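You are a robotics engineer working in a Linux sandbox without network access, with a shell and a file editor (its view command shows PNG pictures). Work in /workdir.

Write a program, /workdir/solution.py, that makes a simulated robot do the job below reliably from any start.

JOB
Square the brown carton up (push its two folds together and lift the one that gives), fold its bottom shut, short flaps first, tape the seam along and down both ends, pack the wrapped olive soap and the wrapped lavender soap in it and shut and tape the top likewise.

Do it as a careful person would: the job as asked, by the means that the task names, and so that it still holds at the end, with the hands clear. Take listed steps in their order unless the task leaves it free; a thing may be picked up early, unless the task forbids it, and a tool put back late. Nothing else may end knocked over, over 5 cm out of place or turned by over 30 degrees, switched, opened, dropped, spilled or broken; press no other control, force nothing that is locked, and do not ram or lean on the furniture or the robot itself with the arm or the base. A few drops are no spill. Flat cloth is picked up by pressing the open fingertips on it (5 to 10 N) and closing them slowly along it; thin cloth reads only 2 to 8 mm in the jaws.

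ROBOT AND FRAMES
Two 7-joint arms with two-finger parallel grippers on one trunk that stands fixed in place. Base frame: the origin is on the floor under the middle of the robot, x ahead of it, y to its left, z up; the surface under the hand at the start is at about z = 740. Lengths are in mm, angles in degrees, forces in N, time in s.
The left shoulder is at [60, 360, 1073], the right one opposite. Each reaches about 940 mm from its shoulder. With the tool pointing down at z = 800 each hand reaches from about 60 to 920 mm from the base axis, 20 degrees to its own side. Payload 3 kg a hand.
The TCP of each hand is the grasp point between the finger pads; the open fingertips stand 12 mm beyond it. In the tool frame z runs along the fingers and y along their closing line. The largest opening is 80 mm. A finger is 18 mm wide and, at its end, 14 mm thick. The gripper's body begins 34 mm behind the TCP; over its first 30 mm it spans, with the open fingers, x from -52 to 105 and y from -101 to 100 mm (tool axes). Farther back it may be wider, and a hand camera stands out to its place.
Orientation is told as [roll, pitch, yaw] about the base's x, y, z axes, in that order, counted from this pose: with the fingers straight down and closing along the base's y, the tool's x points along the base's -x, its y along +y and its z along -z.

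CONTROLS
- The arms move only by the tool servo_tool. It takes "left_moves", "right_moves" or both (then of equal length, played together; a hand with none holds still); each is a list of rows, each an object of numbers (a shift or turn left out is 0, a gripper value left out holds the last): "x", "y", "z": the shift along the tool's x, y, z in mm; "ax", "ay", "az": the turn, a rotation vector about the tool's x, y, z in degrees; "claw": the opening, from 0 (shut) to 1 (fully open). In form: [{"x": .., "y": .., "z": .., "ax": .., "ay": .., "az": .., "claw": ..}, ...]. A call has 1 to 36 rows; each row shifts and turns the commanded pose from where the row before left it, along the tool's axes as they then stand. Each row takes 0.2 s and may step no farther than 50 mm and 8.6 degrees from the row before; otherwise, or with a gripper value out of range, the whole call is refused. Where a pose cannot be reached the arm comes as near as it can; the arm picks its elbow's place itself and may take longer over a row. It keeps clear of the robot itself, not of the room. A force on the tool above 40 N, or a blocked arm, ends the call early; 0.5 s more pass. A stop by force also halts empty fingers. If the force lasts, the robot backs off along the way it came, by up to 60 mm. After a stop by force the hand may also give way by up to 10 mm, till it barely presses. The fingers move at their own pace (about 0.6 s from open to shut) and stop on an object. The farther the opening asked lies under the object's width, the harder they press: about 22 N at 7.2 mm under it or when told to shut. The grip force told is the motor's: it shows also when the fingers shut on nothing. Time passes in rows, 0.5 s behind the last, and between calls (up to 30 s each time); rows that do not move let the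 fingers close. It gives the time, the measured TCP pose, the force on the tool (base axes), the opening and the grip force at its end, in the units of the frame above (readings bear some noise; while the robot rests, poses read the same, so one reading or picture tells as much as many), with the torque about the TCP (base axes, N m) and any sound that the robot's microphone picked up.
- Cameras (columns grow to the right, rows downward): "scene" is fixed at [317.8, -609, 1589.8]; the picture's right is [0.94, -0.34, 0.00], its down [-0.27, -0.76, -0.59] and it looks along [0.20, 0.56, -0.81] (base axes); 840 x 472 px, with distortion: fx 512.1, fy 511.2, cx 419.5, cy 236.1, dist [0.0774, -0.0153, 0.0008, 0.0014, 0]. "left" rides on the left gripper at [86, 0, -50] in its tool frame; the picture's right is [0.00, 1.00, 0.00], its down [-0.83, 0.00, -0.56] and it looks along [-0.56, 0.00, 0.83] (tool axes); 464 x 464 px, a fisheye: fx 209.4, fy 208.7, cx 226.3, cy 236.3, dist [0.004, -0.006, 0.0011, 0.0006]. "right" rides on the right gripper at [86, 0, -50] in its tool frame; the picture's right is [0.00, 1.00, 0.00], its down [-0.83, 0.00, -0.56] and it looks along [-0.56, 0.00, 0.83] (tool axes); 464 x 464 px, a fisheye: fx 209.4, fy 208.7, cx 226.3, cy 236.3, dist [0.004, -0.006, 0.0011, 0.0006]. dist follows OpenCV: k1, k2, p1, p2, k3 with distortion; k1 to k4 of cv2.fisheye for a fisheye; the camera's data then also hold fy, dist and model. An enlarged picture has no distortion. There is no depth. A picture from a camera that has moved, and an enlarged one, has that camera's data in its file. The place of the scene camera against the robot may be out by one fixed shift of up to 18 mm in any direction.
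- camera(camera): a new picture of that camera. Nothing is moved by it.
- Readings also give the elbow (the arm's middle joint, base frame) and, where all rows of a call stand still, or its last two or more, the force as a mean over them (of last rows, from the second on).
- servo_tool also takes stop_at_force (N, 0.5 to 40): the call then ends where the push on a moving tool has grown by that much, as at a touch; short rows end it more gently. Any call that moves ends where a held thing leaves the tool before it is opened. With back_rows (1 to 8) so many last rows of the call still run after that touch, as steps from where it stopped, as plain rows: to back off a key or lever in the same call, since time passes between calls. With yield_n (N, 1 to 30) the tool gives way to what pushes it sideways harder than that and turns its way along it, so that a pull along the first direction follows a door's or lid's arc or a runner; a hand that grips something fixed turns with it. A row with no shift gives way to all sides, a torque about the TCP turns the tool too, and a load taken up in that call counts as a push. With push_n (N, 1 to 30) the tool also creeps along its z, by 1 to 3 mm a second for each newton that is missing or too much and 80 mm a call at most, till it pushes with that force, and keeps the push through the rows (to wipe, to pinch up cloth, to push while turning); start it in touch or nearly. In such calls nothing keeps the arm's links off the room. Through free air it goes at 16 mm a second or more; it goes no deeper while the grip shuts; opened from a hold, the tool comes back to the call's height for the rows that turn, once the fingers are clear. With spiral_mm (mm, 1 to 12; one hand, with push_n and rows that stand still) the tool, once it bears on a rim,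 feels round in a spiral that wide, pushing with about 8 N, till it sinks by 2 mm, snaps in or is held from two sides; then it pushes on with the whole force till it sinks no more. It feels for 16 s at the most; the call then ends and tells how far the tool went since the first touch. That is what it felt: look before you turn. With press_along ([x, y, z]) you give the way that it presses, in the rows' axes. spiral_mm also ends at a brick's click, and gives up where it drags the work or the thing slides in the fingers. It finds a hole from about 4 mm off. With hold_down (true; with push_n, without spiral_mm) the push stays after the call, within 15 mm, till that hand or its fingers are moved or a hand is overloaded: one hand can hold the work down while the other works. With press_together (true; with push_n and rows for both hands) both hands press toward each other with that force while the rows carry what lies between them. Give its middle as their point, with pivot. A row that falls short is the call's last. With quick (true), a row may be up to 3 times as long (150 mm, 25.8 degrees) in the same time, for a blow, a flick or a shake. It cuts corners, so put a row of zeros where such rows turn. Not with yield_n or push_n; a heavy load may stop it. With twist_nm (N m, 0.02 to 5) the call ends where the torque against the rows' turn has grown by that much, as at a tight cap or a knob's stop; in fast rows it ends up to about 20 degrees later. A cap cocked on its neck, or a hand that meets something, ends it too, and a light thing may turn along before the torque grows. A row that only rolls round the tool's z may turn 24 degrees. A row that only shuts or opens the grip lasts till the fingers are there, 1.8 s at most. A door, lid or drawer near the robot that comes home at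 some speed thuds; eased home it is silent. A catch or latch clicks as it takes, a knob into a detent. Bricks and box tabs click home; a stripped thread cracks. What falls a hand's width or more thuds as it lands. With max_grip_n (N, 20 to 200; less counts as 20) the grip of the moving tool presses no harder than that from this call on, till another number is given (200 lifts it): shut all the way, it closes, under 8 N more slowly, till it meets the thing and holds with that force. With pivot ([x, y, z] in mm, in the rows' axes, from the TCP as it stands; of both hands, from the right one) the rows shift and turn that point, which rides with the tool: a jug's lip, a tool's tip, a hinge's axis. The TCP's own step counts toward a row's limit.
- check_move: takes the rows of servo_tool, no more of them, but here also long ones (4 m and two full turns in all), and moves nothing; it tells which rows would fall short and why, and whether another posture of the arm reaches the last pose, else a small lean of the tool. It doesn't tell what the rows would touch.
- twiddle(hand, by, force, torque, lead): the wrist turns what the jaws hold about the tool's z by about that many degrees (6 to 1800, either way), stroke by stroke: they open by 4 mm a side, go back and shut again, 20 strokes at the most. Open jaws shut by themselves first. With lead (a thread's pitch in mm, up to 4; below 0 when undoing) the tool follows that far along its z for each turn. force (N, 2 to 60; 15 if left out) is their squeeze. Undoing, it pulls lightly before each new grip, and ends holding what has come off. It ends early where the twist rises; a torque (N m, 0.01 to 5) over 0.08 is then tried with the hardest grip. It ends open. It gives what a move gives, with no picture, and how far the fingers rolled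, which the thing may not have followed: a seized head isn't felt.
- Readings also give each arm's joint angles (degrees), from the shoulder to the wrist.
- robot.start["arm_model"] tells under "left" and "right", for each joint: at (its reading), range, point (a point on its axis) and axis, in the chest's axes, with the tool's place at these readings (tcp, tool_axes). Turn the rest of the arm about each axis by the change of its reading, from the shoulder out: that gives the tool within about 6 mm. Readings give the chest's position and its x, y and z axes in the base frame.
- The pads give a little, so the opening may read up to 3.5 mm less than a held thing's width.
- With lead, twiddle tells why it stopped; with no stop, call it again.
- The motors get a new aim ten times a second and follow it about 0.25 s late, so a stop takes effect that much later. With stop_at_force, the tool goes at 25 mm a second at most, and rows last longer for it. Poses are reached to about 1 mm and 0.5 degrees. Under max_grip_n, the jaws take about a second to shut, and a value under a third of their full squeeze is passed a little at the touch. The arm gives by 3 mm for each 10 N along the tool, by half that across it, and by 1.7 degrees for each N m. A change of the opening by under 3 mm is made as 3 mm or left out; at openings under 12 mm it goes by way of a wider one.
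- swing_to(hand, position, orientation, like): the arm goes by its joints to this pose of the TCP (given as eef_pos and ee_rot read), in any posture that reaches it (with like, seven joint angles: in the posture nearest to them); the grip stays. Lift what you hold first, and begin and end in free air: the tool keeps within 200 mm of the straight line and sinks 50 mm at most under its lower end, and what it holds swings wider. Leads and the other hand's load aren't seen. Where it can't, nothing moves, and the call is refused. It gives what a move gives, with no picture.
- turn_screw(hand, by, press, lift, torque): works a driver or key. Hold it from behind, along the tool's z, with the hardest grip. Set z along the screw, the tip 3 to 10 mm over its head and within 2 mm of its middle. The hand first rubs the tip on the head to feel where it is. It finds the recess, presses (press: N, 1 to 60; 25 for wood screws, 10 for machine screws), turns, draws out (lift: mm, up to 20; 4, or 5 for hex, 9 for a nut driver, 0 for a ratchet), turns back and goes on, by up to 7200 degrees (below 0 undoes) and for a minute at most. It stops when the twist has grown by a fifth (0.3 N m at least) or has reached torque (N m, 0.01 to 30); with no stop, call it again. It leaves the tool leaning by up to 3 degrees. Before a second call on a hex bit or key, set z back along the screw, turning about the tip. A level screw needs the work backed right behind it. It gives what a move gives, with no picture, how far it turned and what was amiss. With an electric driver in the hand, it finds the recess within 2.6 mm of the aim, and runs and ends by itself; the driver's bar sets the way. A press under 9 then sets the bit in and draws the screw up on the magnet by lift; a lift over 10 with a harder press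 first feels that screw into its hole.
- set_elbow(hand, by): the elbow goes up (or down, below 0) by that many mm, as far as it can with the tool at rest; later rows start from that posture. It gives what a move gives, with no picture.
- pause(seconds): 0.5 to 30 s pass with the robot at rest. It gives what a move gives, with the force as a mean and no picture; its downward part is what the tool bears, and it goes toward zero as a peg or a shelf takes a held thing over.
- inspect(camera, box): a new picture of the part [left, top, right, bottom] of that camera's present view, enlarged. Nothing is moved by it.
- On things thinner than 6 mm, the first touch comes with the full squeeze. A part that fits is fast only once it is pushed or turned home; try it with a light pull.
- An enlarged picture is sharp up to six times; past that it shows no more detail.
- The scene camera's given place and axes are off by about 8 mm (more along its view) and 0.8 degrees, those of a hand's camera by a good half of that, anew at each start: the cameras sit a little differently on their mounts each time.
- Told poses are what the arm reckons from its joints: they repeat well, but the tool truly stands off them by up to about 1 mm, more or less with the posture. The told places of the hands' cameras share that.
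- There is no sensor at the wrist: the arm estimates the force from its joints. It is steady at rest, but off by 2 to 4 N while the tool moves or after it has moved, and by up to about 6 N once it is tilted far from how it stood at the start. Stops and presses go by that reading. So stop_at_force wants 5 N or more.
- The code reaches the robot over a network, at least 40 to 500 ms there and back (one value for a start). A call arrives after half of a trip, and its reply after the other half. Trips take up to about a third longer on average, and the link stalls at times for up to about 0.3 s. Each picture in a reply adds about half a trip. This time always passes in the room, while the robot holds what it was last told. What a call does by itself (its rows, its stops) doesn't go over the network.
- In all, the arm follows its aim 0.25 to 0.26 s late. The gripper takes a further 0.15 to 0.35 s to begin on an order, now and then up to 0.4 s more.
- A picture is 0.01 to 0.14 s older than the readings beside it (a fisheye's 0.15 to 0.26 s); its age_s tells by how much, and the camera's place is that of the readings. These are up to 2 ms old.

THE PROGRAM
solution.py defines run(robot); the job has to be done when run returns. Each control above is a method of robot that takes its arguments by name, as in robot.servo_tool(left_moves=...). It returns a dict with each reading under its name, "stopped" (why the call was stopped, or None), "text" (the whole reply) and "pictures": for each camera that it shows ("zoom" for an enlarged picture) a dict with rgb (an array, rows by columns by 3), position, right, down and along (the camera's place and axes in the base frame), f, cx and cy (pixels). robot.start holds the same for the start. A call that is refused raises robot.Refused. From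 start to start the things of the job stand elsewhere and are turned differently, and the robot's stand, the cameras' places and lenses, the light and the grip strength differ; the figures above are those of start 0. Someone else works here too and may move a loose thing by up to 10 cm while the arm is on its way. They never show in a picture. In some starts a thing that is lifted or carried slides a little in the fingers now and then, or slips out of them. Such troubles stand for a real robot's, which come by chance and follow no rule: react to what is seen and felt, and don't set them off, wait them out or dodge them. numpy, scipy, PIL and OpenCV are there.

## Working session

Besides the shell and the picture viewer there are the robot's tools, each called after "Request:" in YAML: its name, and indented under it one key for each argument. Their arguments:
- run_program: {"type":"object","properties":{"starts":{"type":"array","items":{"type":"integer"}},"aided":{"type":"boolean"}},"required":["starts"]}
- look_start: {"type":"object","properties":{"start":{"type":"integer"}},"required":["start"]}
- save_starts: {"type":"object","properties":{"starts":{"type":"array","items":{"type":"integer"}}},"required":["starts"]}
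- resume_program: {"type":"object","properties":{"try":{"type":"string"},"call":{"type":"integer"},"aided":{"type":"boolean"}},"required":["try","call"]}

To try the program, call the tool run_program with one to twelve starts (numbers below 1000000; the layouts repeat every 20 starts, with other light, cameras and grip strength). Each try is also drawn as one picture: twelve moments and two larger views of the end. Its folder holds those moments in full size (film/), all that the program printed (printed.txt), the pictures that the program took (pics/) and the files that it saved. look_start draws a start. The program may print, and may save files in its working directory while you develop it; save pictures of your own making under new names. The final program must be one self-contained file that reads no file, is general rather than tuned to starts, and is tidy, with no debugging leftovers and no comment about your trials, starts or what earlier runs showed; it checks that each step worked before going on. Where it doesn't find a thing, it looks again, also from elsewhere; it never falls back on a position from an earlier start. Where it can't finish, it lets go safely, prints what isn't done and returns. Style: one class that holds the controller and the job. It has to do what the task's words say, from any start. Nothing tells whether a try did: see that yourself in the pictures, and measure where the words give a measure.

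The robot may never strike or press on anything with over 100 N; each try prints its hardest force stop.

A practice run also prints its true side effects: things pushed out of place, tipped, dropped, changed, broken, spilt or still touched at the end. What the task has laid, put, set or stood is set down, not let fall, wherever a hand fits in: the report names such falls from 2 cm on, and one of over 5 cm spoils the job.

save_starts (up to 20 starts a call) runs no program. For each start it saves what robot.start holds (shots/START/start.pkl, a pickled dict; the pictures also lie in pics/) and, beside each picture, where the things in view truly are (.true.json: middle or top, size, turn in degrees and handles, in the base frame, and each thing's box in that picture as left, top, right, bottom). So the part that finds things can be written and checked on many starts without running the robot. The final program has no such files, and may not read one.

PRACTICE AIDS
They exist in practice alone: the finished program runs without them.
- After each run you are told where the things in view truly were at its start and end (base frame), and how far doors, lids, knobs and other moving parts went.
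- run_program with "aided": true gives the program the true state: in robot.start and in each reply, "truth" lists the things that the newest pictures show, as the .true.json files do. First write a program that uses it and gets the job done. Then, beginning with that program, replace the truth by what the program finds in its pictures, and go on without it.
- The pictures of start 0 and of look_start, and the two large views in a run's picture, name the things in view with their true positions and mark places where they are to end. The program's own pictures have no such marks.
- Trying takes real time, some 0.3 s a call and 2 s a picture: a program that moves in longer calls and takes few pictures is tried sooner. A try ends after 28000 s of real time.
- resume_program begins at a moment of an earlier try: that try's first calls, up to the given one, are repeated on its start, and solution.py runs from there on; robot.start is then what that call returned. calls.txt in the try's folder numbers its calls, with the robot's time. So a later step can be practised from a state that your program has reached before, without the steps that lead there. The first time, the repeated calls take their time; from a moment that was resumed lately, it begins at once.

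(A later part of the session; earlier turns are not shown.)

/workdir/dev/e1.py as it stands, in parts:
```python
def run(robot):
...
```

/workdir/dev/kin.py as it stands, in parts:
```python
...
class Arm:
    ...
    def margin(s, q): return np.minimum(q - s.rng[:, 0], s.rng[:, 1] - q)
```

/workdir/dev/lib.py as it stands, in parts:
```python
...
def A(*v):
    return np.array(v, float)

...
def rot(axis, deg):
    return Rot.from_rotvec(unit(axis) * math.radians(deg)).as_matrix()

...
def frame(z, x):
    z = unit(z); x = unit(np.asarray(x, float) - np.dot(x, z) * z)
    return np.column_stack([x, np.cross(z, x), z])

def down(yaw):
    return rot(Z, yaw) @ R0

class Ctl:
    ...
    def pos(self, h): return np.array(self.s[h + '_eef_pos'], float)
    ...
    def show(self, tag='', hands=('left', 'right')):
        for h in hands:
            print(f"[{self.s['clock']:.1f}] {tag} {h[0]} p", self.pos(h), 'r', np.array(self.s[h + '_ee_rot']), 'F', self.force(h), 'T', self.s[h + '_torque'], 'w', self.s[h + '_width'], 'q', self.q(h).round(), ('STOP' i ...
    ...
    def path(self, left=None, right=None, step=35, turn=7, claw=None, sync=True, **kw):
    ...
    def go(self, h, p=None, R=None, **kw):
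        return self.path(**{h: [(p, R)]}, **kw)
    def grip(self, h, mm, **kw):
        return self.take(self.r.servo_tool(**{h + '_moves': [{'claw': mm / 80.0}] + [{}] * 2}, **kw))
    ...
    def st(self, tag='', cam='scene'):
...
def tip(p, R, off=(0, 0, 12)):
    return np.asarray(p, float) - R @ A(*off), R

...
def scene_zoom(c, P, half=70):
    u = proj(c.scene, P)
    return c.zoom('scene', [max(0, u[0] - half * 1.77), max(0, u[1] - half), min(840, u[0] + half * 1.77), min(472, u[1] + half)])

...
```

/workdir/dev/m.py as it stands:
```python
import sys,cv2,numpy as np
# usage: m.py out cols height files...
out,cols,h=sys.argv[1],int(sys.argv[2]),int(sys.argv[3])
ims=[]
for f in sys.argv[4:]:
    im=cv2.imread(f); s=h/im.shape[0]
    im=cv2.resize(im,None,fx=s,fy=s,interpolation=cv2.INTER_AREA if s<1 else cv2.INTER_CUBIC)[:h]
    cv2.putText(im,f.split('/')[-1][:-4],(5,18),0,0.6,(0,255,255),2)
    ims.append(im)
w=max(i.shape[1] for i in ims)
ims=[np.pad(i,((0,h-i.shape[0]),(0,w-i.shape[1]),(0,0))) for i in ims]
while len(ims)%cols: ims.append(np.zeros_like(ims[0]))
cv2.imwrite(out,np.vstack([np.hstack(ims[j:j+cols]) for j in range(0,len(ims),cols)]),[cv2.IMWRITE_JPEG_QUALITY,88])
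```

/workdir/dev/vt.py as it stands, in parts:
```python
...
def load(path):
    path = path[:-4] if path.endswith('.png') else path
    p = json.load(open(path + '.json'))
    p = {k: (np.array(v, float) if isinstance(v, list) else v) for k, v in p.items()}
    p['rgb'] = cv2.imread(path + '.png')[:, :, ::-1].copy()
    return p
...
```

Request:
resume_program:
  try: "015_start3"
  call: 80
  aided: true

```text
start 3: the program ran to its end; ended at 207 s after 24 calls; force stops 2, the hardest at 47 N; side effects: none; picture: runs/016_start3/film.png
truly, at the start (base frame, mm): brown carton middle [635.0, -75.0, 742.0], turned -90.0 degrees; wrapped olive soap middle [596.0, 251.0, 760.0], turned 125.0 degrees; brown carton inside top [590.0, -75.0, 818.0], turned -90.0 degrees; wrapped lavender soap middle [749.0, 149.0, 760.0], turned -112.0 degrees; brown carton back bottom flap middle [546.0, -225.0, 751.0], turned to 0.0 degrees (shut 90.0, open 0.0); brown carton back wall middle [635.0, -225.0, 751.0], turned to 178.0 degrees (shut 90.0, open 0.0); brown carton right bottom flap middle [550.0, -260.0, 744.0], turned to -0.0 degrees (shut 90.0, open 0.0); brown carton right wall middle [635.0, -260.0, 744.0], turned to 2.0 degrees (shut 90.0, open 0.0); brown carton front bottom flap middle [546.0, -75.0, 742.0], turned to 0.0 degrees (shut 90.0, open 0.0); brown carton back top flap middle [724.0, -225.0, 751.0], turned to 0.0 degrees (shut 90.0, open 0.0); brown carton left bottom flap middle [550.0, -40.0, 748.0], turned to 0.0 degrees (shut 90.0, open 0.0); brown carton left wall middle [635.0, -40.0, 748.0], turned to 2.0 degrees (shut 90.0, open 0.0); brown carton right top flap middle [720.0, -260.0, 744.0], turned to -0.0 degrees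 (shut 90.0, open 0.0); brown carton front top flap middle [724.0, -75.0, 742.0], turned to 0.0 degrees (shut 90.0, open 0.0); brown carton left top flap middle [720.0, -40.0, 748.0], turned to 0.0 degrees (shut 90.0, open 0.0); red tape gun middle [689.0, -486.0, 769.0], turned 10.0 degrees
truly, at the end (base frame, mm): brown carton middle [542.0, -132.0, 866.0], turned -90.0 degrees; wrapped olive soap middle [596.0, 251.0, 760.0], turned 125.0 degrees; brown carton inside top [619.0, -132.0, 911.0], turned -90.0 degrees; wrapped lavender soap middle [749.0, 149.0, 760.0], turned -112.0 degrees; brown carton right bottom flap middle [621.0, -216.0, 935.0], turned to 55.8 degrees (shut 90.0, open 0.0); brown carton left bottom flap middle [617.0, -56.0, 934.0], turned to 57.8 degrees (shut 90.0, open 0.0); brown carton back bottom flap middle [697.0, -138.0, 955.0], turned to -1.5 degrees (shut 90.0, open 0.0); brown carton right wall middle [620.0, -247.0, 866.0], turned to 87.2 degrees (shut 90.0, open 0.0); brown carton left wall middle [619.0, -23.0, 866.0], turned to 87.2 degrees (shut 90.0, open 0.0); brown carton front bottom flap middle [541.0, -132.0, 955.0], turned to -1.4 degrees (shut 90.0, open 0.0); brown carton back wall middle [696.0, -138.0, 866.0], turned to 92.8 degrees (shut 90.0, open 0.0); brown carton right top flap middle [620.0, -247.0, 782.0], turned to -0.0 degrees (shut 90.0, open 0.0); brown carton left top flap middle [619.0, -23.0, 782.0], turned to 0.0 degrees (shut 90.0, open 0.0); brown carton back top flap middle [695.0, -138.0, 778.0], turned to 1.0 degrees (shut 90.0, open 0.0); brown carton front top flap middle [543.0, -132.0, 778.0], turned to 0.8 degrees (shut 90.0, open 0.0); red tape gun middle [689.0, -486.0, 769.0], turned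 10.0 degrees
truly, parts that move: brown carton back bottom flap turns from 90 (shut) to 0 (open) degrees: 0 at the start, -3.2 to 1.4 on the way, -1.5 at the end; brown carton back wall turns from 90 (shut) to 0 (open) degrees: 178 at the start, 91 to 178 on the way, 92.8 at the end; brown carton right bottom flap turns from 90 (shut) to 0 (open) degrees: -0 at the start, -0 to 97.4 on the way, 55.8 at the end; brown carton right wall turns from 90 (shut) to 0 (open) degrees: 2 at the start, 2 to 89 on the way, 87.2 at the end; brown carton front bottom flap turns from 90 (shut) to 0 (open) degrees: 0 at the start, -9.3 to 0.2 on the way, -1.4 at the end; brown carton back top flap turns from 90 (shut) to 0 (open) degrees: 0 at the start, 0 to 4 on the way, 1 at the end; brown carton left bottom flap turns from 90 (shut) to 0 (open) degrees: 0 at the start, 0 to 102.6 on the way, 57.8 at the end; brown carton left wall turns from 90 (shut) to 0 (open) degrees: 2 at the start, 2 to 89 on the way, 87.2 at the end
-0.1, -0.05] w 0.0 q [-19.  15.  40. 108.  43.  52.  -6.] 
[175.3]  r p [ 645.9 -326.1 1091.4] r [45.   0.1  0.1] F [-0.7 -0.6  0.9] T [0.19, -0.03, -0.24] w 0.0 q [-20.  10.  12. 108.  44.  76. -25.] 
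[178] pre: C [539.0, -128.0, 866.0] yaw -89.0 tilt 90 in [615.0, -126.0, 911.0] walls R89 B91 L89 | bottom l0 r0 f0 b0 | top l0 r-0 f2 b0 | F [ 1.3 -0.3  1.8] [ 0.3 -0.4  0.7]
[181] a20: C [540.0, -128.0, 869.0] yaw -89.0 tilt 90 in [616.0, -126.0, 914.0] walls R88 B92 L88 | bottom l19 r19 f0 b0 | top l0 r-0 f2 b0 | F [0.7 4.3 2. ] [ 1.9 -5.8  0.5]
[183] a45: C [544.0, -126.0, 866.0] yaw -89.0 tilt 87 in [618.0, -125.0, 915.0] walls R88 B92 L88 | bottom l43 r43 f0 b0 | top l0 r-0 f1 b0 | F [0.8 4.3 0.8] [ 1.3 -4.7  1.2]
[185] a70: C [543.0, -128.0, 866.0] yaw -89.0 tilt 90 in [620.0, -126.0, 911.0] walls R88 B92 L88 | bottom l56 r55 f0 b1 | top l0 r-0 f-0 b3 | F [-0.9 14.2 16.3] [  1.8 -16.   17.5]
   stopped: stopped in row 4 (right hand): the force on the tool passed its limit at 43 N (the reading
[187] a90: C [544.0, -128.0, 866.0] yaw -89.0 tilt 90 in [621.0, -127.0, 911.0] walls R88 B92 L88 | bottom l55 r55 f0 b1 | top l0 r-0 f1 b3 | F [0.6 2.1 6. ] [ 1.  -2.7  7.9]
   stopped: stopped in row 5 (left hand): the force on the tool passed its limit at 47 N (the readings
[190] released: C [544.0, -129.0, 866.0] yaw -90.0 tilt 90 in [621.0, -129.0, 911.0] walls R86 B94 L86 | bottom l57 r72 f-3 b-3 | top l0 r-0 f1 b1 | F [1.7 1.7 3.8] [1.5 1.7 3.8]
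   stopped: stopped in row 4 (right hand): the force on the tool changed by as much as was asked; the 
[197] a100: C [544.0, -129.0, 866.0] yaw -90.0 tilt 90 in [620.0, -129.0, 911.0] walls R88 B92 L88 | bottom l99 r97 f-9 b-3 | top l0 r-0 f1 b1 | F [1.7 1.2 5.7] [-0.6 -0.1  5. ]
   stopped: stopped in row 3 (right hand): the force on the tool changed by as much as was asked; the 
[199] a110: C [543.0, -129.0, 866.0] yaw -90.0 tilt 90 in [620.0, -129.0, 911.0] walls R88 B92 L88 | bottom l100 r96 f-9 b-3 | top l0 r-0 f1 b1 | F [2.1 0.8 4.3] [-1.1 -1.5  5.5]
   stopped: stopped in row 3 (right hand): the force on the tool changed by as much as was asked; the 
[201] a120: C [543.0, -129.0, 866.0] yaw -90.0 tilt 90 in [620.0, -129.0, 911.0] walls R88 B92 L88 | bottom l103 r97 f-9 b-3 | top l0 r-0 f0 b1 | F [0.  2.2 4.5] [ 1.1 -2.2  1.6]
[206] released: C [542.0, -132.0, 866.0] yaw -90.0 tilt 90 in [619.0, -132.0, 911.0] walls R87 B93 L87 | bottom l58 r56 f-1 b-2 | top l0 r-0 f1 b1 | F [ 0.3 -0.1  0.7] [-0.3 -0.1  0.5]
```

```bash
cd /workdir && cat > dev/f.py <<'EOF'
import sys, glob, subprocess
# usage: f.py [run-prefix] [frames...]  -> tmp/a.jpg
d = sorted(glob.glob('/workdir/runs/*'))[-1] if len(sys.argv) < 2 or sys.argv[1] == '-' else sorted(glob.glob('/workdir/runs/' + sys.argv[1] + '*'))[0]
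fs = sorted(glob.glob(d + '/film/*.png'))
if len(sys.argv) > 2: fs = [fs[int(k)] for k in sys.argv[2:]]
cols = 3 if len(fs) > 4 else 2
subprocess.run(['python3', '/workdir/dev/m.py', '/workdir/tmp/a.jpg', str(cols), str(240 if len(fs) > 6 else 270 if len(fs) > 4 else 380)] + fs)
EOF
python3 dev/f.py - ; ls runs/016_start3/pics
```

```text
108_scene.json
108_scene.png
113_scene.json
113_scene.png
115_scene.json
115_scene.png
117_scene.json
117_scene.png
119_scene.json
119_scene.png
121_scene.json
121_scene.png
122_zoom.json
122_zoom.png
124_scene.json
124_scene.png
127_scene.json
127_scene.png
129_scene.json
129_scene.png
131_scene.json
131_scene.png
133_scene.json
133_scene.png
```

View /workdir/tmp/a.jpg

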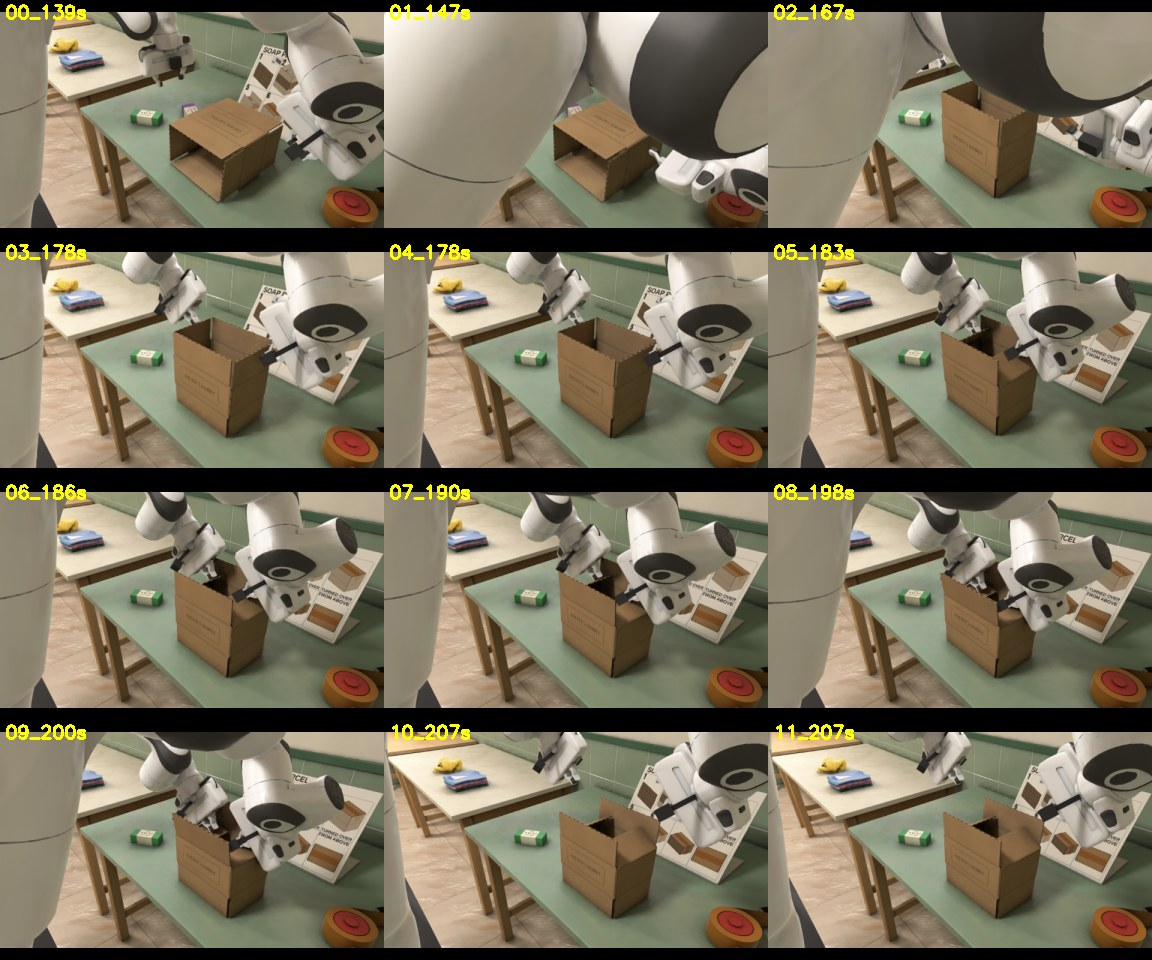

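```bash
cd /workdir && cat > tmp/k1.py <<'EOF'
import sys; sys.path.insert(0,'dev')
from lib import *; from kin import *
a = Arm('right'); print(a.rng.T); l = Arm('left'); print(l.rng.T)
def gun(roller, psi, phi):
    z = A(math.cos(math.radians(psi)), math.sin(math.radians(psi)), 0); t = np.cross(Z, z)
    R = frame(z, Z * math.cos(math.radians(phi)) + t * math.sin(math.radians(phi)))
    return roller - R @ A(-191.3, -33.3, 5), R
for C in ((450,-50),(520,-50),(520,-150),(580,-100)):
  for psi in (100, 90, 70, 50, 30, 0):
    z = A(math.cos(math.radians(psi)), math.sin(math.radians(psi)), 0); t = np.cross(Z, z)
    out=[]
    for top in (920, 848):
        O = A(C[0], C[1], top); q = A(-20, 30, 7, 110, 73, 96, 42); ms=[]; es=[]
        for s, dz, phi in ((-126,-50,0),(-126,10,0),(0,12,10),(126,10,55),(126,-55,55),(126,-55,30)):
            p, R = gun(O + t * s + Z * dz, psi, phi)
            q, e, P = a.ik(p, R, q); ms.append(a.margin(q)); es.append(e)
        ms=np.min(ms,0); out.append(f"err {max(es):.0f} margin {ms.round()}")
    print(C, psi, *out)
EOF
python3 tmp/k1.py
```

```text
[[-164.  -99. -164.    6. -164.  -33. -209.]
 [ 164.   99.  164.  174.  164.  179.  119.]]
[[-164.  -99. -164.    6. -164.  -33. -209.]
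 [ 164.   99.  164.  174.  164.  179.  119.]]
(450, -50) 100 err 1127 margin [ 0.  0. 30.  0. 37. 60.  0.] err 1409 margin [10.  5. 61.  0.  1.  0. 54.]
(450, -50) 90 err 136 margin [67. 26. 87.  0. 38. 52. 70.] err 576 margin [12.  0. 18.  0. 53.  0.  0.]
(450, -50) 70 err 115 margin [36. 47. 82.  1.  0. 79. 76.] err 141 margin [ 47.  69. 102.   0.   0.  95.  87.]
(450, -50) 50 err 103 margin [148.   0.  59.  18.   0.  52.  42.] err 377 margin [102.  14.  89.   9.   0.  89.  78.]
(450, -50) 30 err 37 margin [133.   0.  63.  15.   0.  29.  32.] err 571 margin [105.   3.  89.  12.   0.  76.  72.]
(450, -50) 0 err 469 margin [ 0.  0. 69.  0.  0. 54. 54.] err 332 margin [ 0.  0. 54.  0.  0. 55. 61.]
(520, -50) 100 err 40 margin [145.  61. 133.   0.  68.  85.  61.] err 8 margin [144.  56. 131.   0.  68.  83.  68.]
(520, -50) 90 err 65 margin [ 84.  56. 108.   0.  50.  83.  66.] err 57 margin [136.  61. 122.   0.  45.  92.  72.]
(520, -50) 70 err 10 margin [ 80.  71. 123.   6.   0.  84.  75.] err 16 margin [108.  71. 113.   5.   0.  91.  85.]
(520, -50) 50 err 274 margin [131.  68.  91.  18.   0.  78.  84.] err 274 margin [121.  18.  86.  17.   0.  90.  83.]
(520, -50) 30 err 58 margin [121.   0.  67.  27.   0.  35.  33.] err 164 margin [134.   0.  83.  23.   0.  86.  63.]
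(520, -50) 0 err 357 margin [ 0.  0. 71.  5.  0. 65. 55.] err 377 margin [ 0.  0. 64.  3.  0. 65. 61.]
(520, -150) 100 err 9 margin [115.  61. 125.   0.  82.  60.  62.] err 0 margin [128.  59. 138.   0.  85.  74.  69.]
(520, -150) 90 err 471 margin [140.   0. 141.   0.  66.  87.  65.] err 144 margin [137.  64. 137.   0.  71.  82.  72.]
(520, -150) 70 err 82 margin [72. 42. 89.  0. 18. 62. 72.] err 112 margin [52. 43. 71.  0. 23. 68. 80.]
(520, -150) 50 err 187 margin [ 68.  60. 104.   4.   0.  80.  79.] err 221 margin [ 76.  84. 117.   4.   0.  97.  89.]
(520, -150) 30 err 67 margin [137.   0.  62.  19.   0.  46.  37.] err 431 margin [115.  10.  90.  13.   0.  87.  75.]
(520, -150) 0 err 194 margin [97. 10. 52.  7.  0.  2. 19.] err 192 margin [ 0.  0. 60.  4.  0. 67. 62.]
(580, -100) 100 err 0 margin [141.  54. 140.   8.  80.  75.  56.] err 0 margin [140.  48. 139.   9.  82.  82.  62.]
(580, -100) 90 err 0 margin [139.  61. 132.   1.  61.  92.  60.] err 0 margin [138.  54. 130.   2.  60.  87.  66.]
(580, -100) 70 err 0 margin [ 89.  71. 119.   6.  17.  86.  70.] err 0 margin [120.  64. 108.   5.  14.  92.  78.]
(580, -100) 50 err 169 margin [133.  80. 113.  18.   0.  83.  81.] err 171 margin [113.  26.  84.  18.   0.  84.  91.]
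(580, -100) 30 err 53 margin [122.   0.  68.  33.   0.  46.  39.] err 74 margin [123.   0.  84.  29.   0.  85.  63.]
(580, -100) 0 err 252 margin [79. 11. 49. 17.  0.  0. 20.] err 457 margin [122.   0.  77.  15.   0.  76.  63.]
```

```bash
cd /workdir && cat > tmp/k1.py <<'EOF'
import sys; sys.path.insert(0,'dev')
from lib import *; from kin import *
a = Arm('right')
def gun(roller, psi, phi, tau):
    z = A(math.cos(math.radians(psi)), math.sin(math.radians(psi)), 0); t = np.cross(Z, z)
    u = -(Z * math.cos(math.radians(phi)) + t * math.sin(math.radians(phi))); w = -z; v = np.cross(w, u)
    s, k = math.sin(math.radians(tau)), math.cos(math.radians(tau))
    R = frame(-w * k + u * s, u * k + w * s)
    return roller - u * 195 + v * 33.3 + w * 8, R
seeds = [A(-20, 30, 7, 110, 73, 96, -120), A(10, 0, 5, 130, 0, 53, -160), A(10, 0, 5, 130, 0, 0, -160), A(40,30,-40,130,-60,30,-100),A(10, 0, 5, 130, 0, 0, 100)]
for tau in (30,):
 for C in ((450,-50),(520,-50),(520,-150),(520,50)):
  for psi in (90, 70, 50, 30, 0, -30):
    z = A(math.cos(math.radians(psi)), math.sin(math.radians(psi)), 0); t = np.cross(Z, z)
    out=[]
    for top in (920, 848):
      best=None
      for q in seeds:
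        O = A(C[0], C[1], top); ms=[]; es=[]; qs=[]
        for s, dz, phi in ((-126,-50,0),(-126,10,0),(0,12,10),(60,12,30),(126,10,50),(126,-55,50),(126,-55,30)):
            p, R = gun(O + t * s + Z * dz, psi, phi, tau)
            q, e, P = a.ik(p, R, q, it=40); ms.append(a.margin(q)); es.append(e); qs.append(q)
        ms=np.min(ms,0); sc=ms.min()-max(es)
        if best is None or sc>best[0]: best=(sc,max(es),ms,qs)
      out.append(f"err {best[1]:.0f} m {best[2].round().astype(int)} q {best[3][2].round().astype(int)}")
    print(tau, C, psi, *out)
EOF
python3 tmp/k1.py
```

```text
30 (450, -50) 90 err 163 m [115  26  90   0   5  49  55] q [  28  -22   -1  145   77   48 -121] err 219 m [122  15  41   0   0  61  48] q [   4  -16   21  148   90   53 -134]
30 (450, -50) 70 err 0 m [128  15  67  11  18  46  80] q [  36  -26    2  149   93   23 -117] err 0 m [138   6  51  10   7  50  73] q [  26  -19   10  150  111   28 -136]
30 (450, -50) 50 err 0 m [130  30  56  25  42  11  86] q [  11  -28   34  147  116   11 -115] err 0 m [139  18  50  24  28  19  71] q [ -15  -32   58  150  133   24 -126]
30 (450, -50) 30 err 0 m [140  29  70  25  36  35  81] q [-20 -48  69 147 108  11 -74] err 69 m [113  33  39  25  11   0  51] q [-29 -60  81 149 128  20 -82]
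30 (450, -50) 0 err 0 m [ 92  47 129   8  53  74  11] q [ 59 -23  -9 145 -81  50  98] err 0 m [65 36 96  3 33 91  9] q [ 99 -23 -46 148 -96  61 110]
30 (450, -50) -30 err 4 m [ 66  17  56   4 156  68  38] q [-33 -63  75 135   3  48  63] err 0 m [ 64  13  52   1 147  59  37] q [-35 -67  84 139  10  43  65]
30 (520, -50) 90 err 90 m [134  39 110   0  14  65  38] q [  20  -11    2  134   76   53 -122] err 94 m [146  42  94   0   0  75  24] q [  13   -4   10  136   84   51 -133]
30 (520, -50) 70 err 0 m [157  17  71  15   9  56  72] q [   7  -17   22  139   93   34 -119] err 13 m [148   5  55  14   0  60  65] q [   5   -9   25  141  105   33 -134]
30 (520, -50) 50 err 0 m [139  19  63  32  33  35  84] q [  20  -14   20  136  115    8 -125] err 0 m [135  10  55  30  20  38  61] q [  -2   -9   39  137  137   14 -148]
30 (520, -50) 30 err 10 m [128  29  68  22 102   0  76] q [ -8 -16  47 152  16 -19 -10] err 0 m [119  23  61  33  17  23  55] q [-45 -53  85 139 132  21 -93]
30 (520, -50) 0 err 0 m [98 31 57 24 39 42 70] q [-41 -63  81 141  51  14   5] err 467 m [ 0 16 67 15 24 46  8] q [ 126  -39  -75  141 -110   74  104]
30 (520, -50) -30 err 586 m [35 36  0 31  9  0 71] q [-82 -43 119  84 155 -33 -99] err 593 m [32 27  0 18  9  0 56] q [-83 -48 123  89 155 -33 -91]
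30 (520, -150) 90 err 381 m [127   0 151   0  79  69  62] q [  -6  -15   12  137   72   67 -127] err 695 m [ 0  0 65  0 71 16 46] q [  -6   -9   14  140   76   63 -136]
30 (520, -150) 70 err 17 m [139  23  78   0   4  54  66] q [  19  -23   -3  146   81   40 -119] err 69 m [152   7  44   0   0  62  54] q [  -1  -16   16  148   95   45 -133]
30 (520, -150) 50 err 0 m [139  16  65  17  26  42  90] q [  25  -24    3  147  100   15 -119] err 0 m [142   7  53  16  11  45  70] q [  10  -17   15  148  120   23 -139]
30 (520, -150) 30 err 0 m [134  25  65  20  48  16  85] q [ -24  -36   55  146  116   15 -102] err 0 m [119  22  44  25  30   9  65] q [ -39  -43   71  149  134   25 -112]
30 (520, -150) 0 err 4 m [107  37  62   4 132   0  70] q [-31 -44  57 157 -14  -2  43] err 0 m [104  29  56  17  18  38  65] q [-47 -59  90 146 102   5 -43]
30 (520, -150) -30 err 0 m [ 74  26  55   0 127  45  33] q [-41 -57  71 143  -4  32  61] err 76 m [72 22 50  0 72 43  0] q [-45 -59  81 147   0  25  65]
30 (520, 50) 90 err 0 m [149  35  84  10   6  66  52] q [   9   -3   25  126   81   44 -119] err 62 m [146  35  71  10   0  67  40] q [  17    3   17  128   89   41 -131]
30 (520, 50) 70 err 0 m [144  16  69  31  14  53  81] q [  12   -6   30  128   97   21 -118] err 0 m [135   7  60  30   3  53  71] q [  11    2   32  128  113   20 -138]
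30 (520, 50) 50 err 0 m [109  32  65  32  91  12  93] q [-28  -3  62 139 -31 -21  15] err 0 m [20 22 79 47 10 13 49] q [ 103    8  -59  122  154    7 -160]
30 (520, 50) 30 err 235 m [86 30 31 45  3  0 49] q [-50 -25 100 119 115  -9 -92] err 210 m [34 25 77 45  2  0 51] q [130  55 -84 126 123  13 -78]
30 (520, 50) 0 err 17 m [ 94  37 153  28  60  60   0] q [ 41  -2  10 124 -77  48  97] err 0 m [78 16 49 31 30 37 65] q [-48 -67  93 131  39  15  27]
30 (520, 50) -30 err 147 m [ 57  14  52  17 148  67  29] q [-54 -64  87 110   7  55  63] err 139 m [59 12 49 23 97 65  0] q [-55 -68  92 114  10  50  67]
```

```bash
cd /workdir && cat > tmp/lay.py <<'EOF'
import json, glob, numpy as np, cv2, math
S=0.28
tiles=[]
for s in range(20):
    T={}
    for f in glob.glob(f'shots/{s}/pics/*.true.json'):
        for t in json.load(open(f))['things']: T[t['name']]=t
    im=np.full((int(1050*S),int(1500*S),3),255,np.uint8)
    px=lambda p:(int((600-p[1])*S),int((1150-p[0])*S))
    def rect(c,yaw,a0,a1,b0,b1,col):
        e=np.array([math.cos(math.radians(yaw)),math.sin(math.radians(yaw))]); n=np.array([-e[1],e[0]]); c=np.array(c[:2])
        cv2.polylines(im,[np.array([px(c+e*a+n*b) for a,b in((a0,b0),(a1,b0),(a1,b1),(a0,b1))])],True,col,1)
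    g=T.get('red tape gun'); C=T['brown carton']; L=T.get('leaflet')
    if g:
        rect(g['centre'],10,-153,153,-62,62,(0,0,255)); rect(np.array(g['centre']),0,-245,505,-300,1010,(0,150,0))
    rect(C['centre'],C['yaw'],-110,260,-126,126,(0,90,160)); rect(C['centre'],C['yaw'],40,260,-126,-50,(0,90,160))
    if L: rect(L['centre'],L['yaw'],-L['size'][0]/2,L['size'][0]/2,-L['size'][1]/2,L['size'][1]/2,(0,0,0))
    for k,col in(('wrapped olive soap',(0,160,0)),('wrapped lavender soap',(160,0,160))):
        if k in T: rect(T[k]['centre'],T[k]['yaw'],-60,60,-26,26,col)
    cv2.line(im,px((500,600)),px((500,-900)),(220,220,220)); cv2.line(im,px((100,0)),px((1150,0)),(220,220,220))
    cv2.putText(im,str(s),(5,18),0,0.6,(0,0,0),2); im[-1]=0; im[:,-1]=0; tiles.append(im)
    print(s,'gun',g and g['centre'][:2],'C',C['centre'][:2],C['yaw'],'L',L and (L['centre'][:2],L['yaw']))
cv2.imwrite('tmp/lay.png',np.vstack([np.hstack(tiles[i:i+4]) for i in range(0,20,4)]))
EOF
python3 tmp/lay.py
```

```text
0 gun None C [425.0, -111.0] -85.0 L ([916.0, -199.0], -92.0)
1 gun None C [647.0, -208.0] 110.0 L None
2 gun None C [429.0, -122.0] -79.0 L ([898.0, -183.0], -108.0)
3 gun [689.0, -486.0] C [635.0, -75.0] -90.0 L None
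4 gun [639.0, -636.0] C [674.0, -240.0] -96.0 L None
5 gun [589.0, -486.0] C [481.0, 44.0] -103.0 L ([939.0, -96.0], -93.0)
6 gun [689.0, -486.0] C [649.0, -23.0] -90.0 L None
7 gun [539.0, -586.0] C [588.0, -140.0] -61.0 L None
8 gun [489.0, -636.0] C [482.0, -224.0] -104.0 L ([794.0, -300.0], -90.0)Traceback (most recent call last):
  File "/workdir/tmp/lay.py", line 13, in <module>
    g=T.get('red tape gun'); C=T['brown carton']; L=T.get('leaflet')
                               ~^^^^^^^^^^^^^^^^
KeyError: 'brown carton'
```

View /workdir/tmp/lay.png

```text
The path /workdir/tmp/lay.png does not exist. Please provide a valid path.
```

```bash
cd /workdir && sed -i "s/    g=T.get('red tape gun'); C=T\['brown carton'\]; L=T.get('leaflet')/    g=T.get('red tape gun'); C=T.get('brown carton',{'centre':[0,0,0],'yaw':0}); L=T.get('leaflet')/" tmp/lay.py && python3 tmp/lay.py
```

```text
0 gun None C [425.0, -111.0] -85.0 L ([916.0, -199.0], -92.0)
1 gun None C [647.0, -208.0] 110.0 L None
2 gun None C [429.0, -122.0] -79.0 L ([898.0, -183.0], -108.0)
3 gun [689.0, -486.0] C [635.0, -75.0] -90.0 L None
4 gun [639.0, -636.0] C [674.0, -240.0] -96.0 L None
5 gun [589.0, -486.0] C [481.0, 44.0] -103.0 L ([939.0, -96.0], -93.0)
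6 gun [689.0, -486.0] C [649.0, -23.0] -90.0 L None
7 gun [539.0, -586.0] C [588.0, -140.0] -61.0 L None
8 gun [489.0, -636.0] C [482.0, -224.0] -104.0 L ([794.0, -300.0], -90.0)
9 gun None C [0, 0] 0 L ([833.0, -186.0], -101.0)
10 gun [689.0, -636.0] C [629.0, -208.0] -24.0 L None
11 gun [689.0, -486.0] C [703.0, -47.0] -85.0 L None
12 gun [589.0, -586.0] C [481.0, -221.0] -87.0 L ([878.0, -207.0], -85.0)
13 gun [639.0, -486.0] C [653.0, -86.0] -80.0 L None
14 gun None C [490.0, -112.0] -99.0 L ([746.0, -70.0], -100.0)
15 gun [589.0, -586.0] C [484.0, -238.0] -100.0 L None
16 gun [639.0, -536.0] C [588.0, -148.0] -34.0 L None
17 gun [589.0, -536.0] C [496.0, -128.0] -87.0 L ([872.0, -126.0], -109.0)
18 gun [639.0, -636.0] C [0, 0] 0 L ([896.0, -297.0], -92.0)
19 gun [489.0, -486.0] C [343.0, -6.0] -92.0 L ([829.0, -21.0], -75.0)
```

View /workdir/tmp/lay.png

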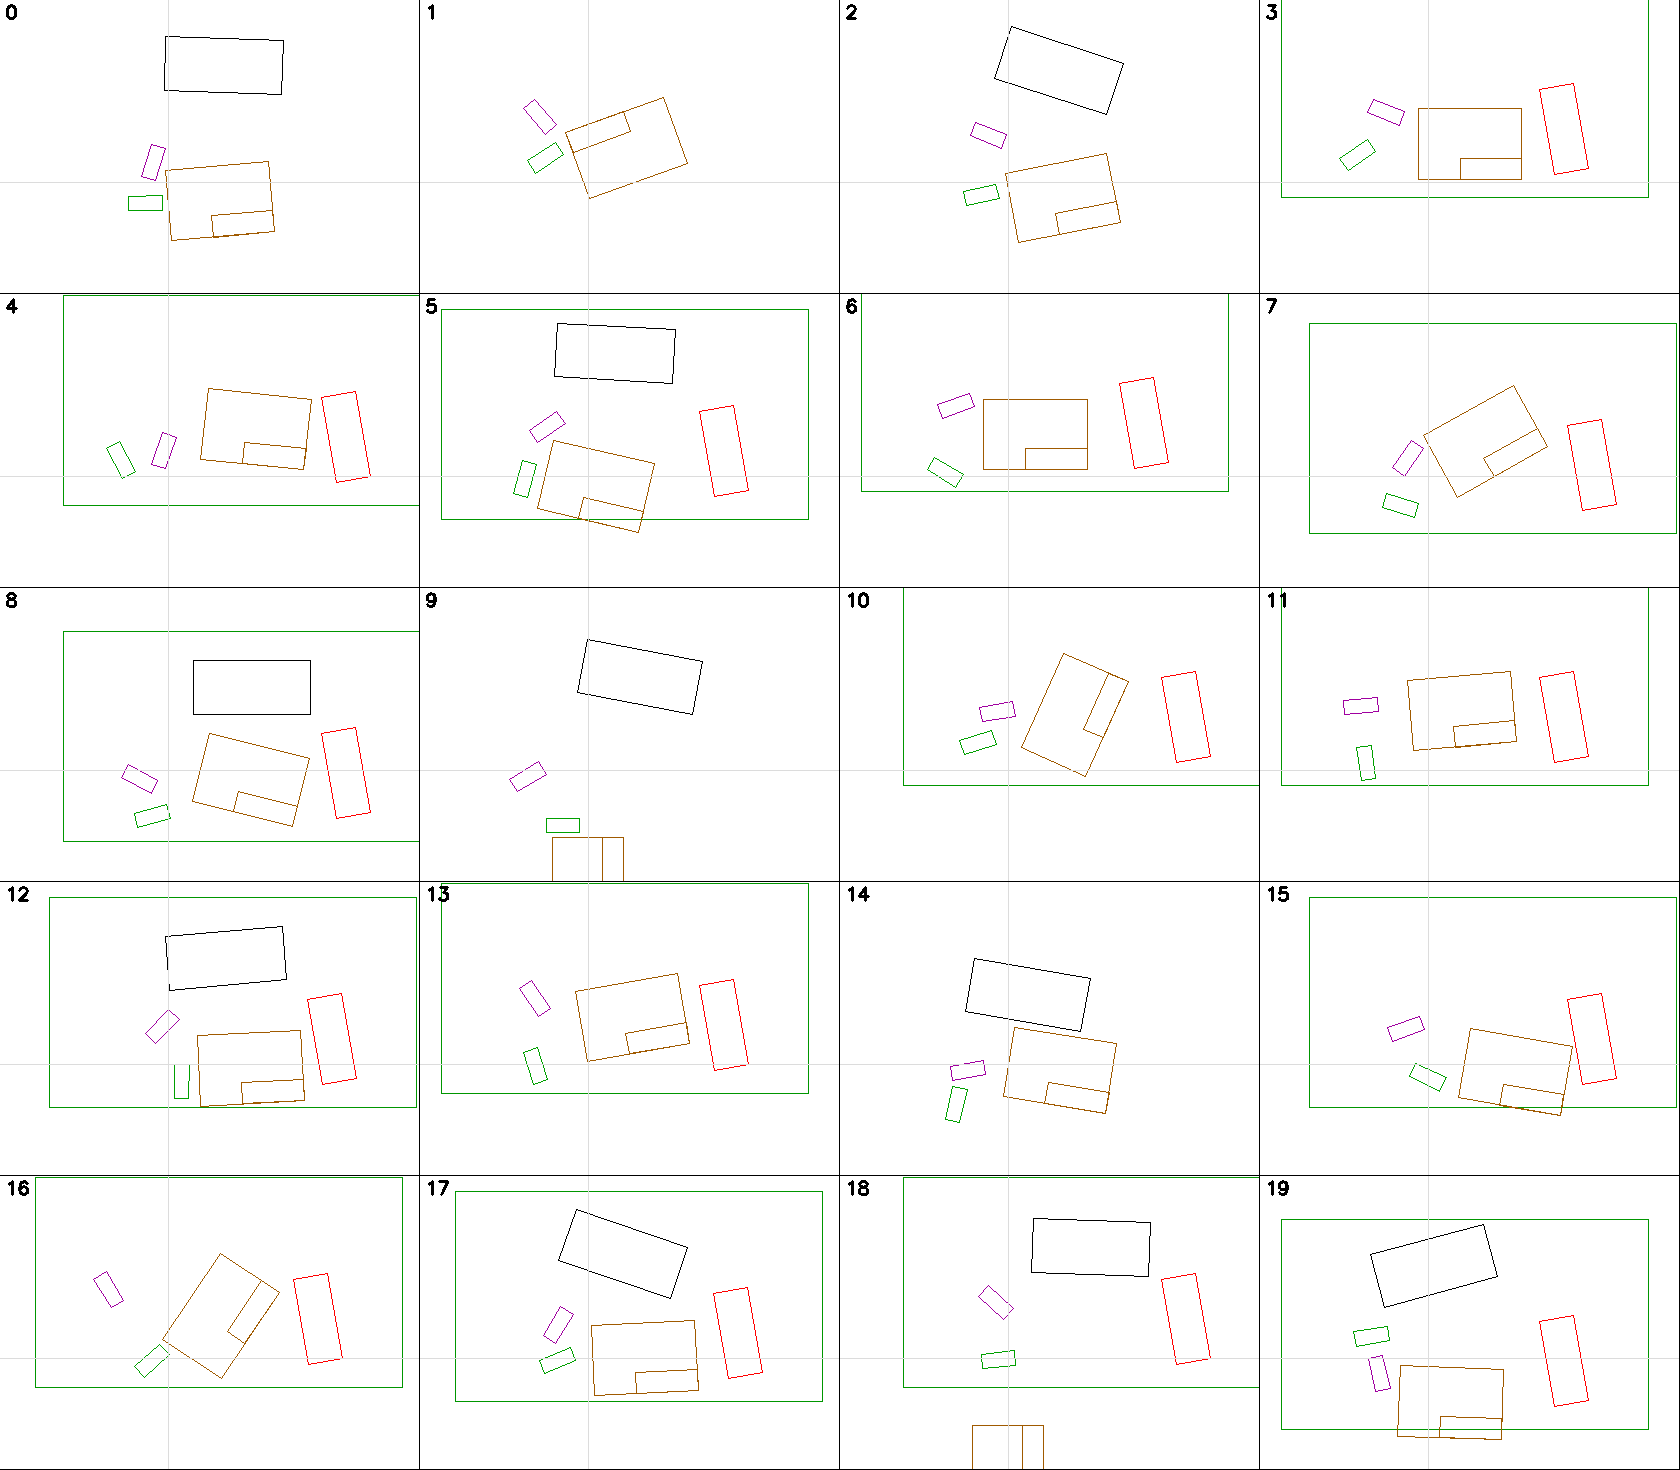

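```bash
cd /workdir && tail -1 runs/016_start3/calls.txt; cat > dev/e1.py <<'EOF'
def run(robot):
    c = Ctl(robot)
    O = A(619, -135, 917)
    c.path(left=[(A(600, 100, 1130), down(0))], right=[(A(600, -420, 1100), down(0))], claw=0.5)
    c.go('left', A(541, -132, 1060), down(90)); c.show()
    c.go('left', A(541, -132, 978), step=15)
    c.grip('left', 0); c.st('gripped')
    O2 = A(620, -60, 917)
    ws = [(O + (O2 - O) * a / 90 + rot(Z, -a) @ (A(541, -132, 978) - O) + Z * 0, down(90 - a)) for a in range(6, 91, 6)]
    c.path(left=ws, step=15); c.st('yawed')
    c.grip('left', 40); c.go('left', c.pos('left') + Z * 70); T = c.st('free')
    O = A(*T['brown carton inside']['top'][:2], 917); print(O)
    def hands(e, z, t, x=0):
        return tip(O + A(x, e, z), rot(X, -t) @ down(-90)), tip(O + A(x, -e, z), rot(X, t) @ down(90))
    l, r = hands(160, 150, 40); c.path(left=[l], right=[r], claw=0); c.show()
    def arc(a, rad=55):
        s, k = math.sin(math.radians(a)), math.cos(math.radians(a))
        return 76 - rad * s + 9 * k, rad * k + 9 * s
    l, r = hands(*arc(-15), 40); c.path(left=[l], right=[r], step=15); c.st('pre')
    for a0, a1, t in ((-15, 10, 40), (10, 20, 40), (20, 45, 40), (45, 70, 40), (70, 90, 40), (90, 100, 40)):
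        ws = [hands(*arc(a), t) for a in np.linspace(a0, a1, 5)[1:]]
        c.path(left=[w[0] for w in ws], right=[w[1] for w in ws], step=8, stop_at_force=15); c.st(f'a{a1}')
        if c.s['stopped']: break
    scene_zoom(c, O, 90)
    l, r = hands(160, 150, 40); c.path(left=[l], right=[r], step=10); c.st('released')
EOF
cat dev/lib.py dev/e1.py > solution.py
```

```text
104 206.5 s camera
```

Request:
resume_program:
  try: "016_start3"
  call: 104
  aided: true

```text
start 3: the program ran to its end; ended at 251 s after 28 calls; force stops 2, the hardest at 47 N; side effects: none; picture: runs/017_start3/film.png
truly, at the start (base frame, mm): brown carton middle [635.0, -75.0, 742.0], turned -90.0 degrees; wrapped olive soap middle [596.0, 251.0, 760.0], turned 125.0 degrees; brown carton inside top [590.0, -75.0, 818.0], turned -90.0 degrees; wrapped lavender soap middle [749.0, 149.0, 760.0], turned -112.0 degrees; brown carton back bottom flap middle [546.0, -225.0, 751.0], turned to 0.0 degrees (shut 90.0, open 0.0); brown carton back wall middle [635.0, -225.0, 751.0], turned to 178.0 degrees (shut 90.0, open 0.0); brown carton right bottom flap middle [550.0, -260.0, 744.0], turned to -0.0 degrees (shut 90.0, open 0.0); brown carton right wall middle [635.0, -260.0, 744.0], turned to 2.0 degrees (shut 90.0, open 0.0); brown carton front bottom flap middle [546.0, -75.0, 742.0], turned to 0.0 degrees (shut 90.0, open 0.0); brown carton back top flap middle [724.0, -225.0, 751.0], turned to 0.0 degrees (shut 90.0, open 0.0); brown carton left bottom flap middle [550.0, -40.0, 748.0], turned to 0.0 degrees (shut 90.0, open 0.0); brown carton left wall middle [635.0, -40.0, 748.0], turned to 2.0 degrees (shut 90.0, open 0.0); brown carton right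 top flap middle [720.0, -260.0, 744.0], turned to -0.0 degrees (shut 90.0, open 0.0); brown carton front top flap middle [724.0, -75.0, 742.0], turned to 0.0 degrees (shut 90.0, open 0.0); brown carton left top flap middle [720.0, -40.0, 748.0], turned to 0.0 degrees (shut 90.0, open 0.0); red tape gun middle [689.0, -486.0, 769.0], turned 10.0 degrees
truly, at the end (base frame, mm): brown carton middle [623.0, 16.0, 866.0], turned -180.0 degrees; wrapped olive soap middle [596.0, 251.0, 760.0], turned 125.0 degrees; brown carton inside top [624.0, -60.0, 911.0], turned -180.0 degrees; wrapped lavender soap middle [749.0, 149.0, 760.0], turned -112.0 degrees; brown carton back bottom flap middle [621.0, -136.0, 955.0], turned to 1.4 degrees (shut 90.0, open 0.0); brown carton front bottom flap middle [623.0, 16.0, 955.0], turned to 1.4 degrees (shut 90.0, open 0.0); brown carton back wall middle [621.0, -137.0, 866.0], turned to 91.1 degrees (shut 90.0, open 0.0); brown carton right bottom flap middle [542.0, -61.0, 935.0], turned to 55.6 degrees (shut 90.0, open 0.0); brown carton left bottom flap middle [702.0, -59.0, 934.0], turned to 57.6 degrees (shut 90.0, open 0.0); brown carton left wall middle [734.0, -60.0, 866.0], turned to 88.9 degrees (shut 90.0, open 0.0); brown carton right wall middle [510.0, -61.0, 866.0], turned to 88.9 degrees (shut 90.0, open 0.0); brown carton back top flap middle [621.0, -137.0, 778.0], turned to 0.9 degrees (shut 90.0, open 0.0); brown carton front top flap middle [623.0, 16.0, 778.0], turned to 0.9 degrees (shut 90.0, open 0.0); brown carton left top flap middle [734.0, -60.0, 782.0], turned to 0.0 degrees (shut 90.0, open 0.0); brown carton right top flap middle [510.0, -61.0, 782.0], turned to -0.0 degrees (shut 90.0, open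 0.0); red tape gun middle [689.0, -486.0, 769.0], turned 10.0 degrees
truly, parts that move: brown carton back bottom flap turns from 90 (shut) to 0 (open) degrees: 0 at the start, -3.2 to 4.6 on the way, 1.4 at the end; brown carton back wall turns from 90 (shut) to 0 (open) degrees: 178 at the start, 90.1 to 178 on the way, 91.1 at the end; brown carton right bottom flap turns from 90 (shut) to 0 (open) degrees: -0 at the start, -0 to 97.4 on the way, 55.6 at the end; brown carton right wall turns from 90 (shut) to 0 (open) degrees: 2 at the start, 2 to 89.9 on the way, 88.9 at the end; brown carton front bottom flap turns from 90 (shut) to 0 (open) degrees: 0 at the start, -9.3 to 4.8 on the way, 1.4 at the end; brown carton back top flap turns from 90 (shut) to 0 (open) degrees: 0 at the start, 0 to 4 on the way, 0.9 at the end; brown carton left bottom flap turns from 90 (shut) to 0 (open) degrees: 0 at the start, 0 to 102.6 on the way, 57.6 at the end; brown carton left wall turns from 90 (shut) to 0 (open) degrees: 2 at the start, 2 to 89.9 on the way, 88.9 at the end
92 L88 | bottom l58 r56 f-0 b-1 | top l0 r-0 f-0 b1 | F [-2.1  1.5  5.1] [0.7 0.3 1. ]
[227] free: C [623.0, 18.0, 866.0] yaw -180.0 tilt 90 in [624.0, -59.0, 911.0] walls R88 B92 L88 | bottom l58 r56 f-0 b-1 | top l0 r-0 f-0 b1 | F [-0.6 -0.1 -0.2] [0.7 0.4 1. ]
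[624. -59. 917.]
[231.0]  l p [ 624.3  108.8 1076.4] r [ -0.3 -39.9 -89.9] F [ 0.8 -0.2  1.4] T [0.14, 0.02, -0.13] w 0.0 q [  44.    9.  -30.  113.   52.   60. -103.] 
[231.0]  r p [ 624.3 -226.9 1076.2] r [ -0.1 -39.9  89.9] F [ 0.2  0.5 -0.1] T [0.16, -0.1, 0.01] w 0.0 q [  -8.    5.   10.  116.   44.   64. -109.] 
[234] pre: C [623.0, 18.0, 866.0] yaw -180.0 tilt 90 in [624.0, -59.0, 911.0] walls R88 B92 L88 | bottom l58 r56 f-0 b-1 | top l0 r-0 f-0 b1 | F [ 0.2 -0.4  2. ] [-0.1 -0.3  1.6]
[236] a10: C [623.0, 18.0, 866.0] yaw 179.0 tilt 90 in [622.0, -58.0, 911.0] walls R90 B90 L90 | bottom l58 r56 f5 b5 | top l0 r-0 f-0 b1 | F [ 0.  10.9  2.2] [ -0.8 -11.2   1.2]
   stopped: stopped in row 4 (left hand): the force on the tool changed by as much as was asked; the c
[238] a20: C [625.0, 17.0, 867.0] yaw 179.0 tilt 90 in [624.0, -59.0, 912.0] walls R90 B90 L90 | bottom l58 r56 f5 b4 | top l0 r-0 f-0 b1 | F [-0.1  2.5  1. ] [-0.1 -3.3  0.8]
   stopped: stopped in row 3 (left hand): the force on the tool changed by as much as was asked; the c
[240] a45: C [626.0, 17.0, 866.0] yaw 179.0 tilt 90 in [624.0, -59.0, 911.0] walls R90 B90 L90 | bottom l58 r56 f5 b4 | top l0 r-0 f0 b1 | F [0.  2.3 0.9] [ 0.2 -3.6  0.5]
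   stopped: stopped in row 2 (right hand): the force on the tool changed by as much as was asked; the 
[242] a70: C [626.0, 17.0, 866.0] yaw 179.0 tilt 90 in [625.0, -59.0, 911.0] walls R90 B90 L90 | bottom l58 r56 f5 b4 | top l0 r-0 f0 b1 | F [0.5 3.7 1.7] [ 0.5 -5.3 -0.2]
   stopped: stopped in row 2 (right hand): the force on the tool changed by as much as was asked; the 
[244] a90: C [625.0, 18.0, 866.0] yaw 179.0 tilt 90 in [624.0, -59.0, 911.0] walls R90 B90 L90 | bottom l58 r56 f5 b4 | top l0 r-0 f1 b1 | F [1.  3.8 0.9] [-0.3 -5.3  0.7]
   stopped: stopped in row 2 (left hand): the force on the tool changed by as much as was asked; the c
[246] a100: C [625.0, 18.0, 866.0] yaw 179.0 tilt 90 in [624.0, -59.0, 911.0] walls R90 B90 L90 | bottom l58 r56 f5 b4 | top l0 r-0 f1 b1 | F [0.3 3.9 1.8] [-1.1 -6.5  0.1]
[251] released: C [623.0, 16.0, 866.0] yaw -180.0 tilt 90 in [624.0, -60.0, 911.0] walls R89 B91 L89 | bottom l58 r56 f1 b1 | top l0 r-0 f1 b1 | F [1.  0.3 1.6] [ 0.8  0.  -1.3]
```

```bash
cd /workdir && python3 dev/f.py -; head -c 1200 runs/017_start3/printed.txt
```

```text
[213.7]  l p [ 541.9 -130.9 1059.3] r [ 0.  -0.1 89.8] F [-0.9  0.3  0.8] T [-0.09, -0.21, 0.23] w 40.0 q [ 86.  38. -55.  83.  31.  76. 118.] 
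[213.7]  r p [ 600.7 -419.8 1100. ] r [-0.2 -0.1  0.2] F [0.3 0.2 0.9] T [0.08, 0.08, -0.07] w 40.0 q [-16.  -2.   9. 116.   0.  65.  -7.] 
[218] gripped: C [540.0, -132.0, 866.0] yaw -90.0 tilt 90 in None walls R87 B93 L87 | bottom l58 r56 f-0 b-1 | top l0 r-0 f1 b1 | F [0.3 0.7 0.9] [0.2 0.3 1. ]
[223] yawed: C [623.0, 18.0, 866.0] yaw -179.0 tilt 90 in [624.0, -59.0, 911.0] walls R88 B92 L88 | bottom l58 r56 f-0 b-1 | top l0 r-0 f-0 b1 | F [-2.1  1.5  5.1] [0.7 0.3 1. ]
[227] free: C [623.0, 18.0, 866.0] yaw -180.0 tilt 90 in [624.0, -59.0, 911.0] walls R88 B92 L88 | bottom l58 r56 f-0 b-1 | top l0 r-0 f-0 b1 | F [-0.6 -0.1 -0.2] [0.7 0.4 1. ]
[624. -59. 917.]
[231.0]  l p [ 624.3  108.8 1076.4] r [ -0.3 -39.9 -89.9] F [ 0.8 -0.2  1.4] T [0.14, 0.02, -0.13] w 0.0 q [  44.    9.  -30.  113.   52.   60. -103.] 
[231.0]  r p [ 624.3 -226.9 1076.2] r [ -0.1 -39.9  89.9] F [ 0.2  0.5 -0.1] T [0.16, -0.1, 0.01] w 0.0 q [  -8.    5.   10.  116.   44.   64. -109.] 
[234] pre: C [623.0, 18.0, 866.0] yaw -180.0 tilt 90 in [624.0, -59.0, 911.0] wal
```

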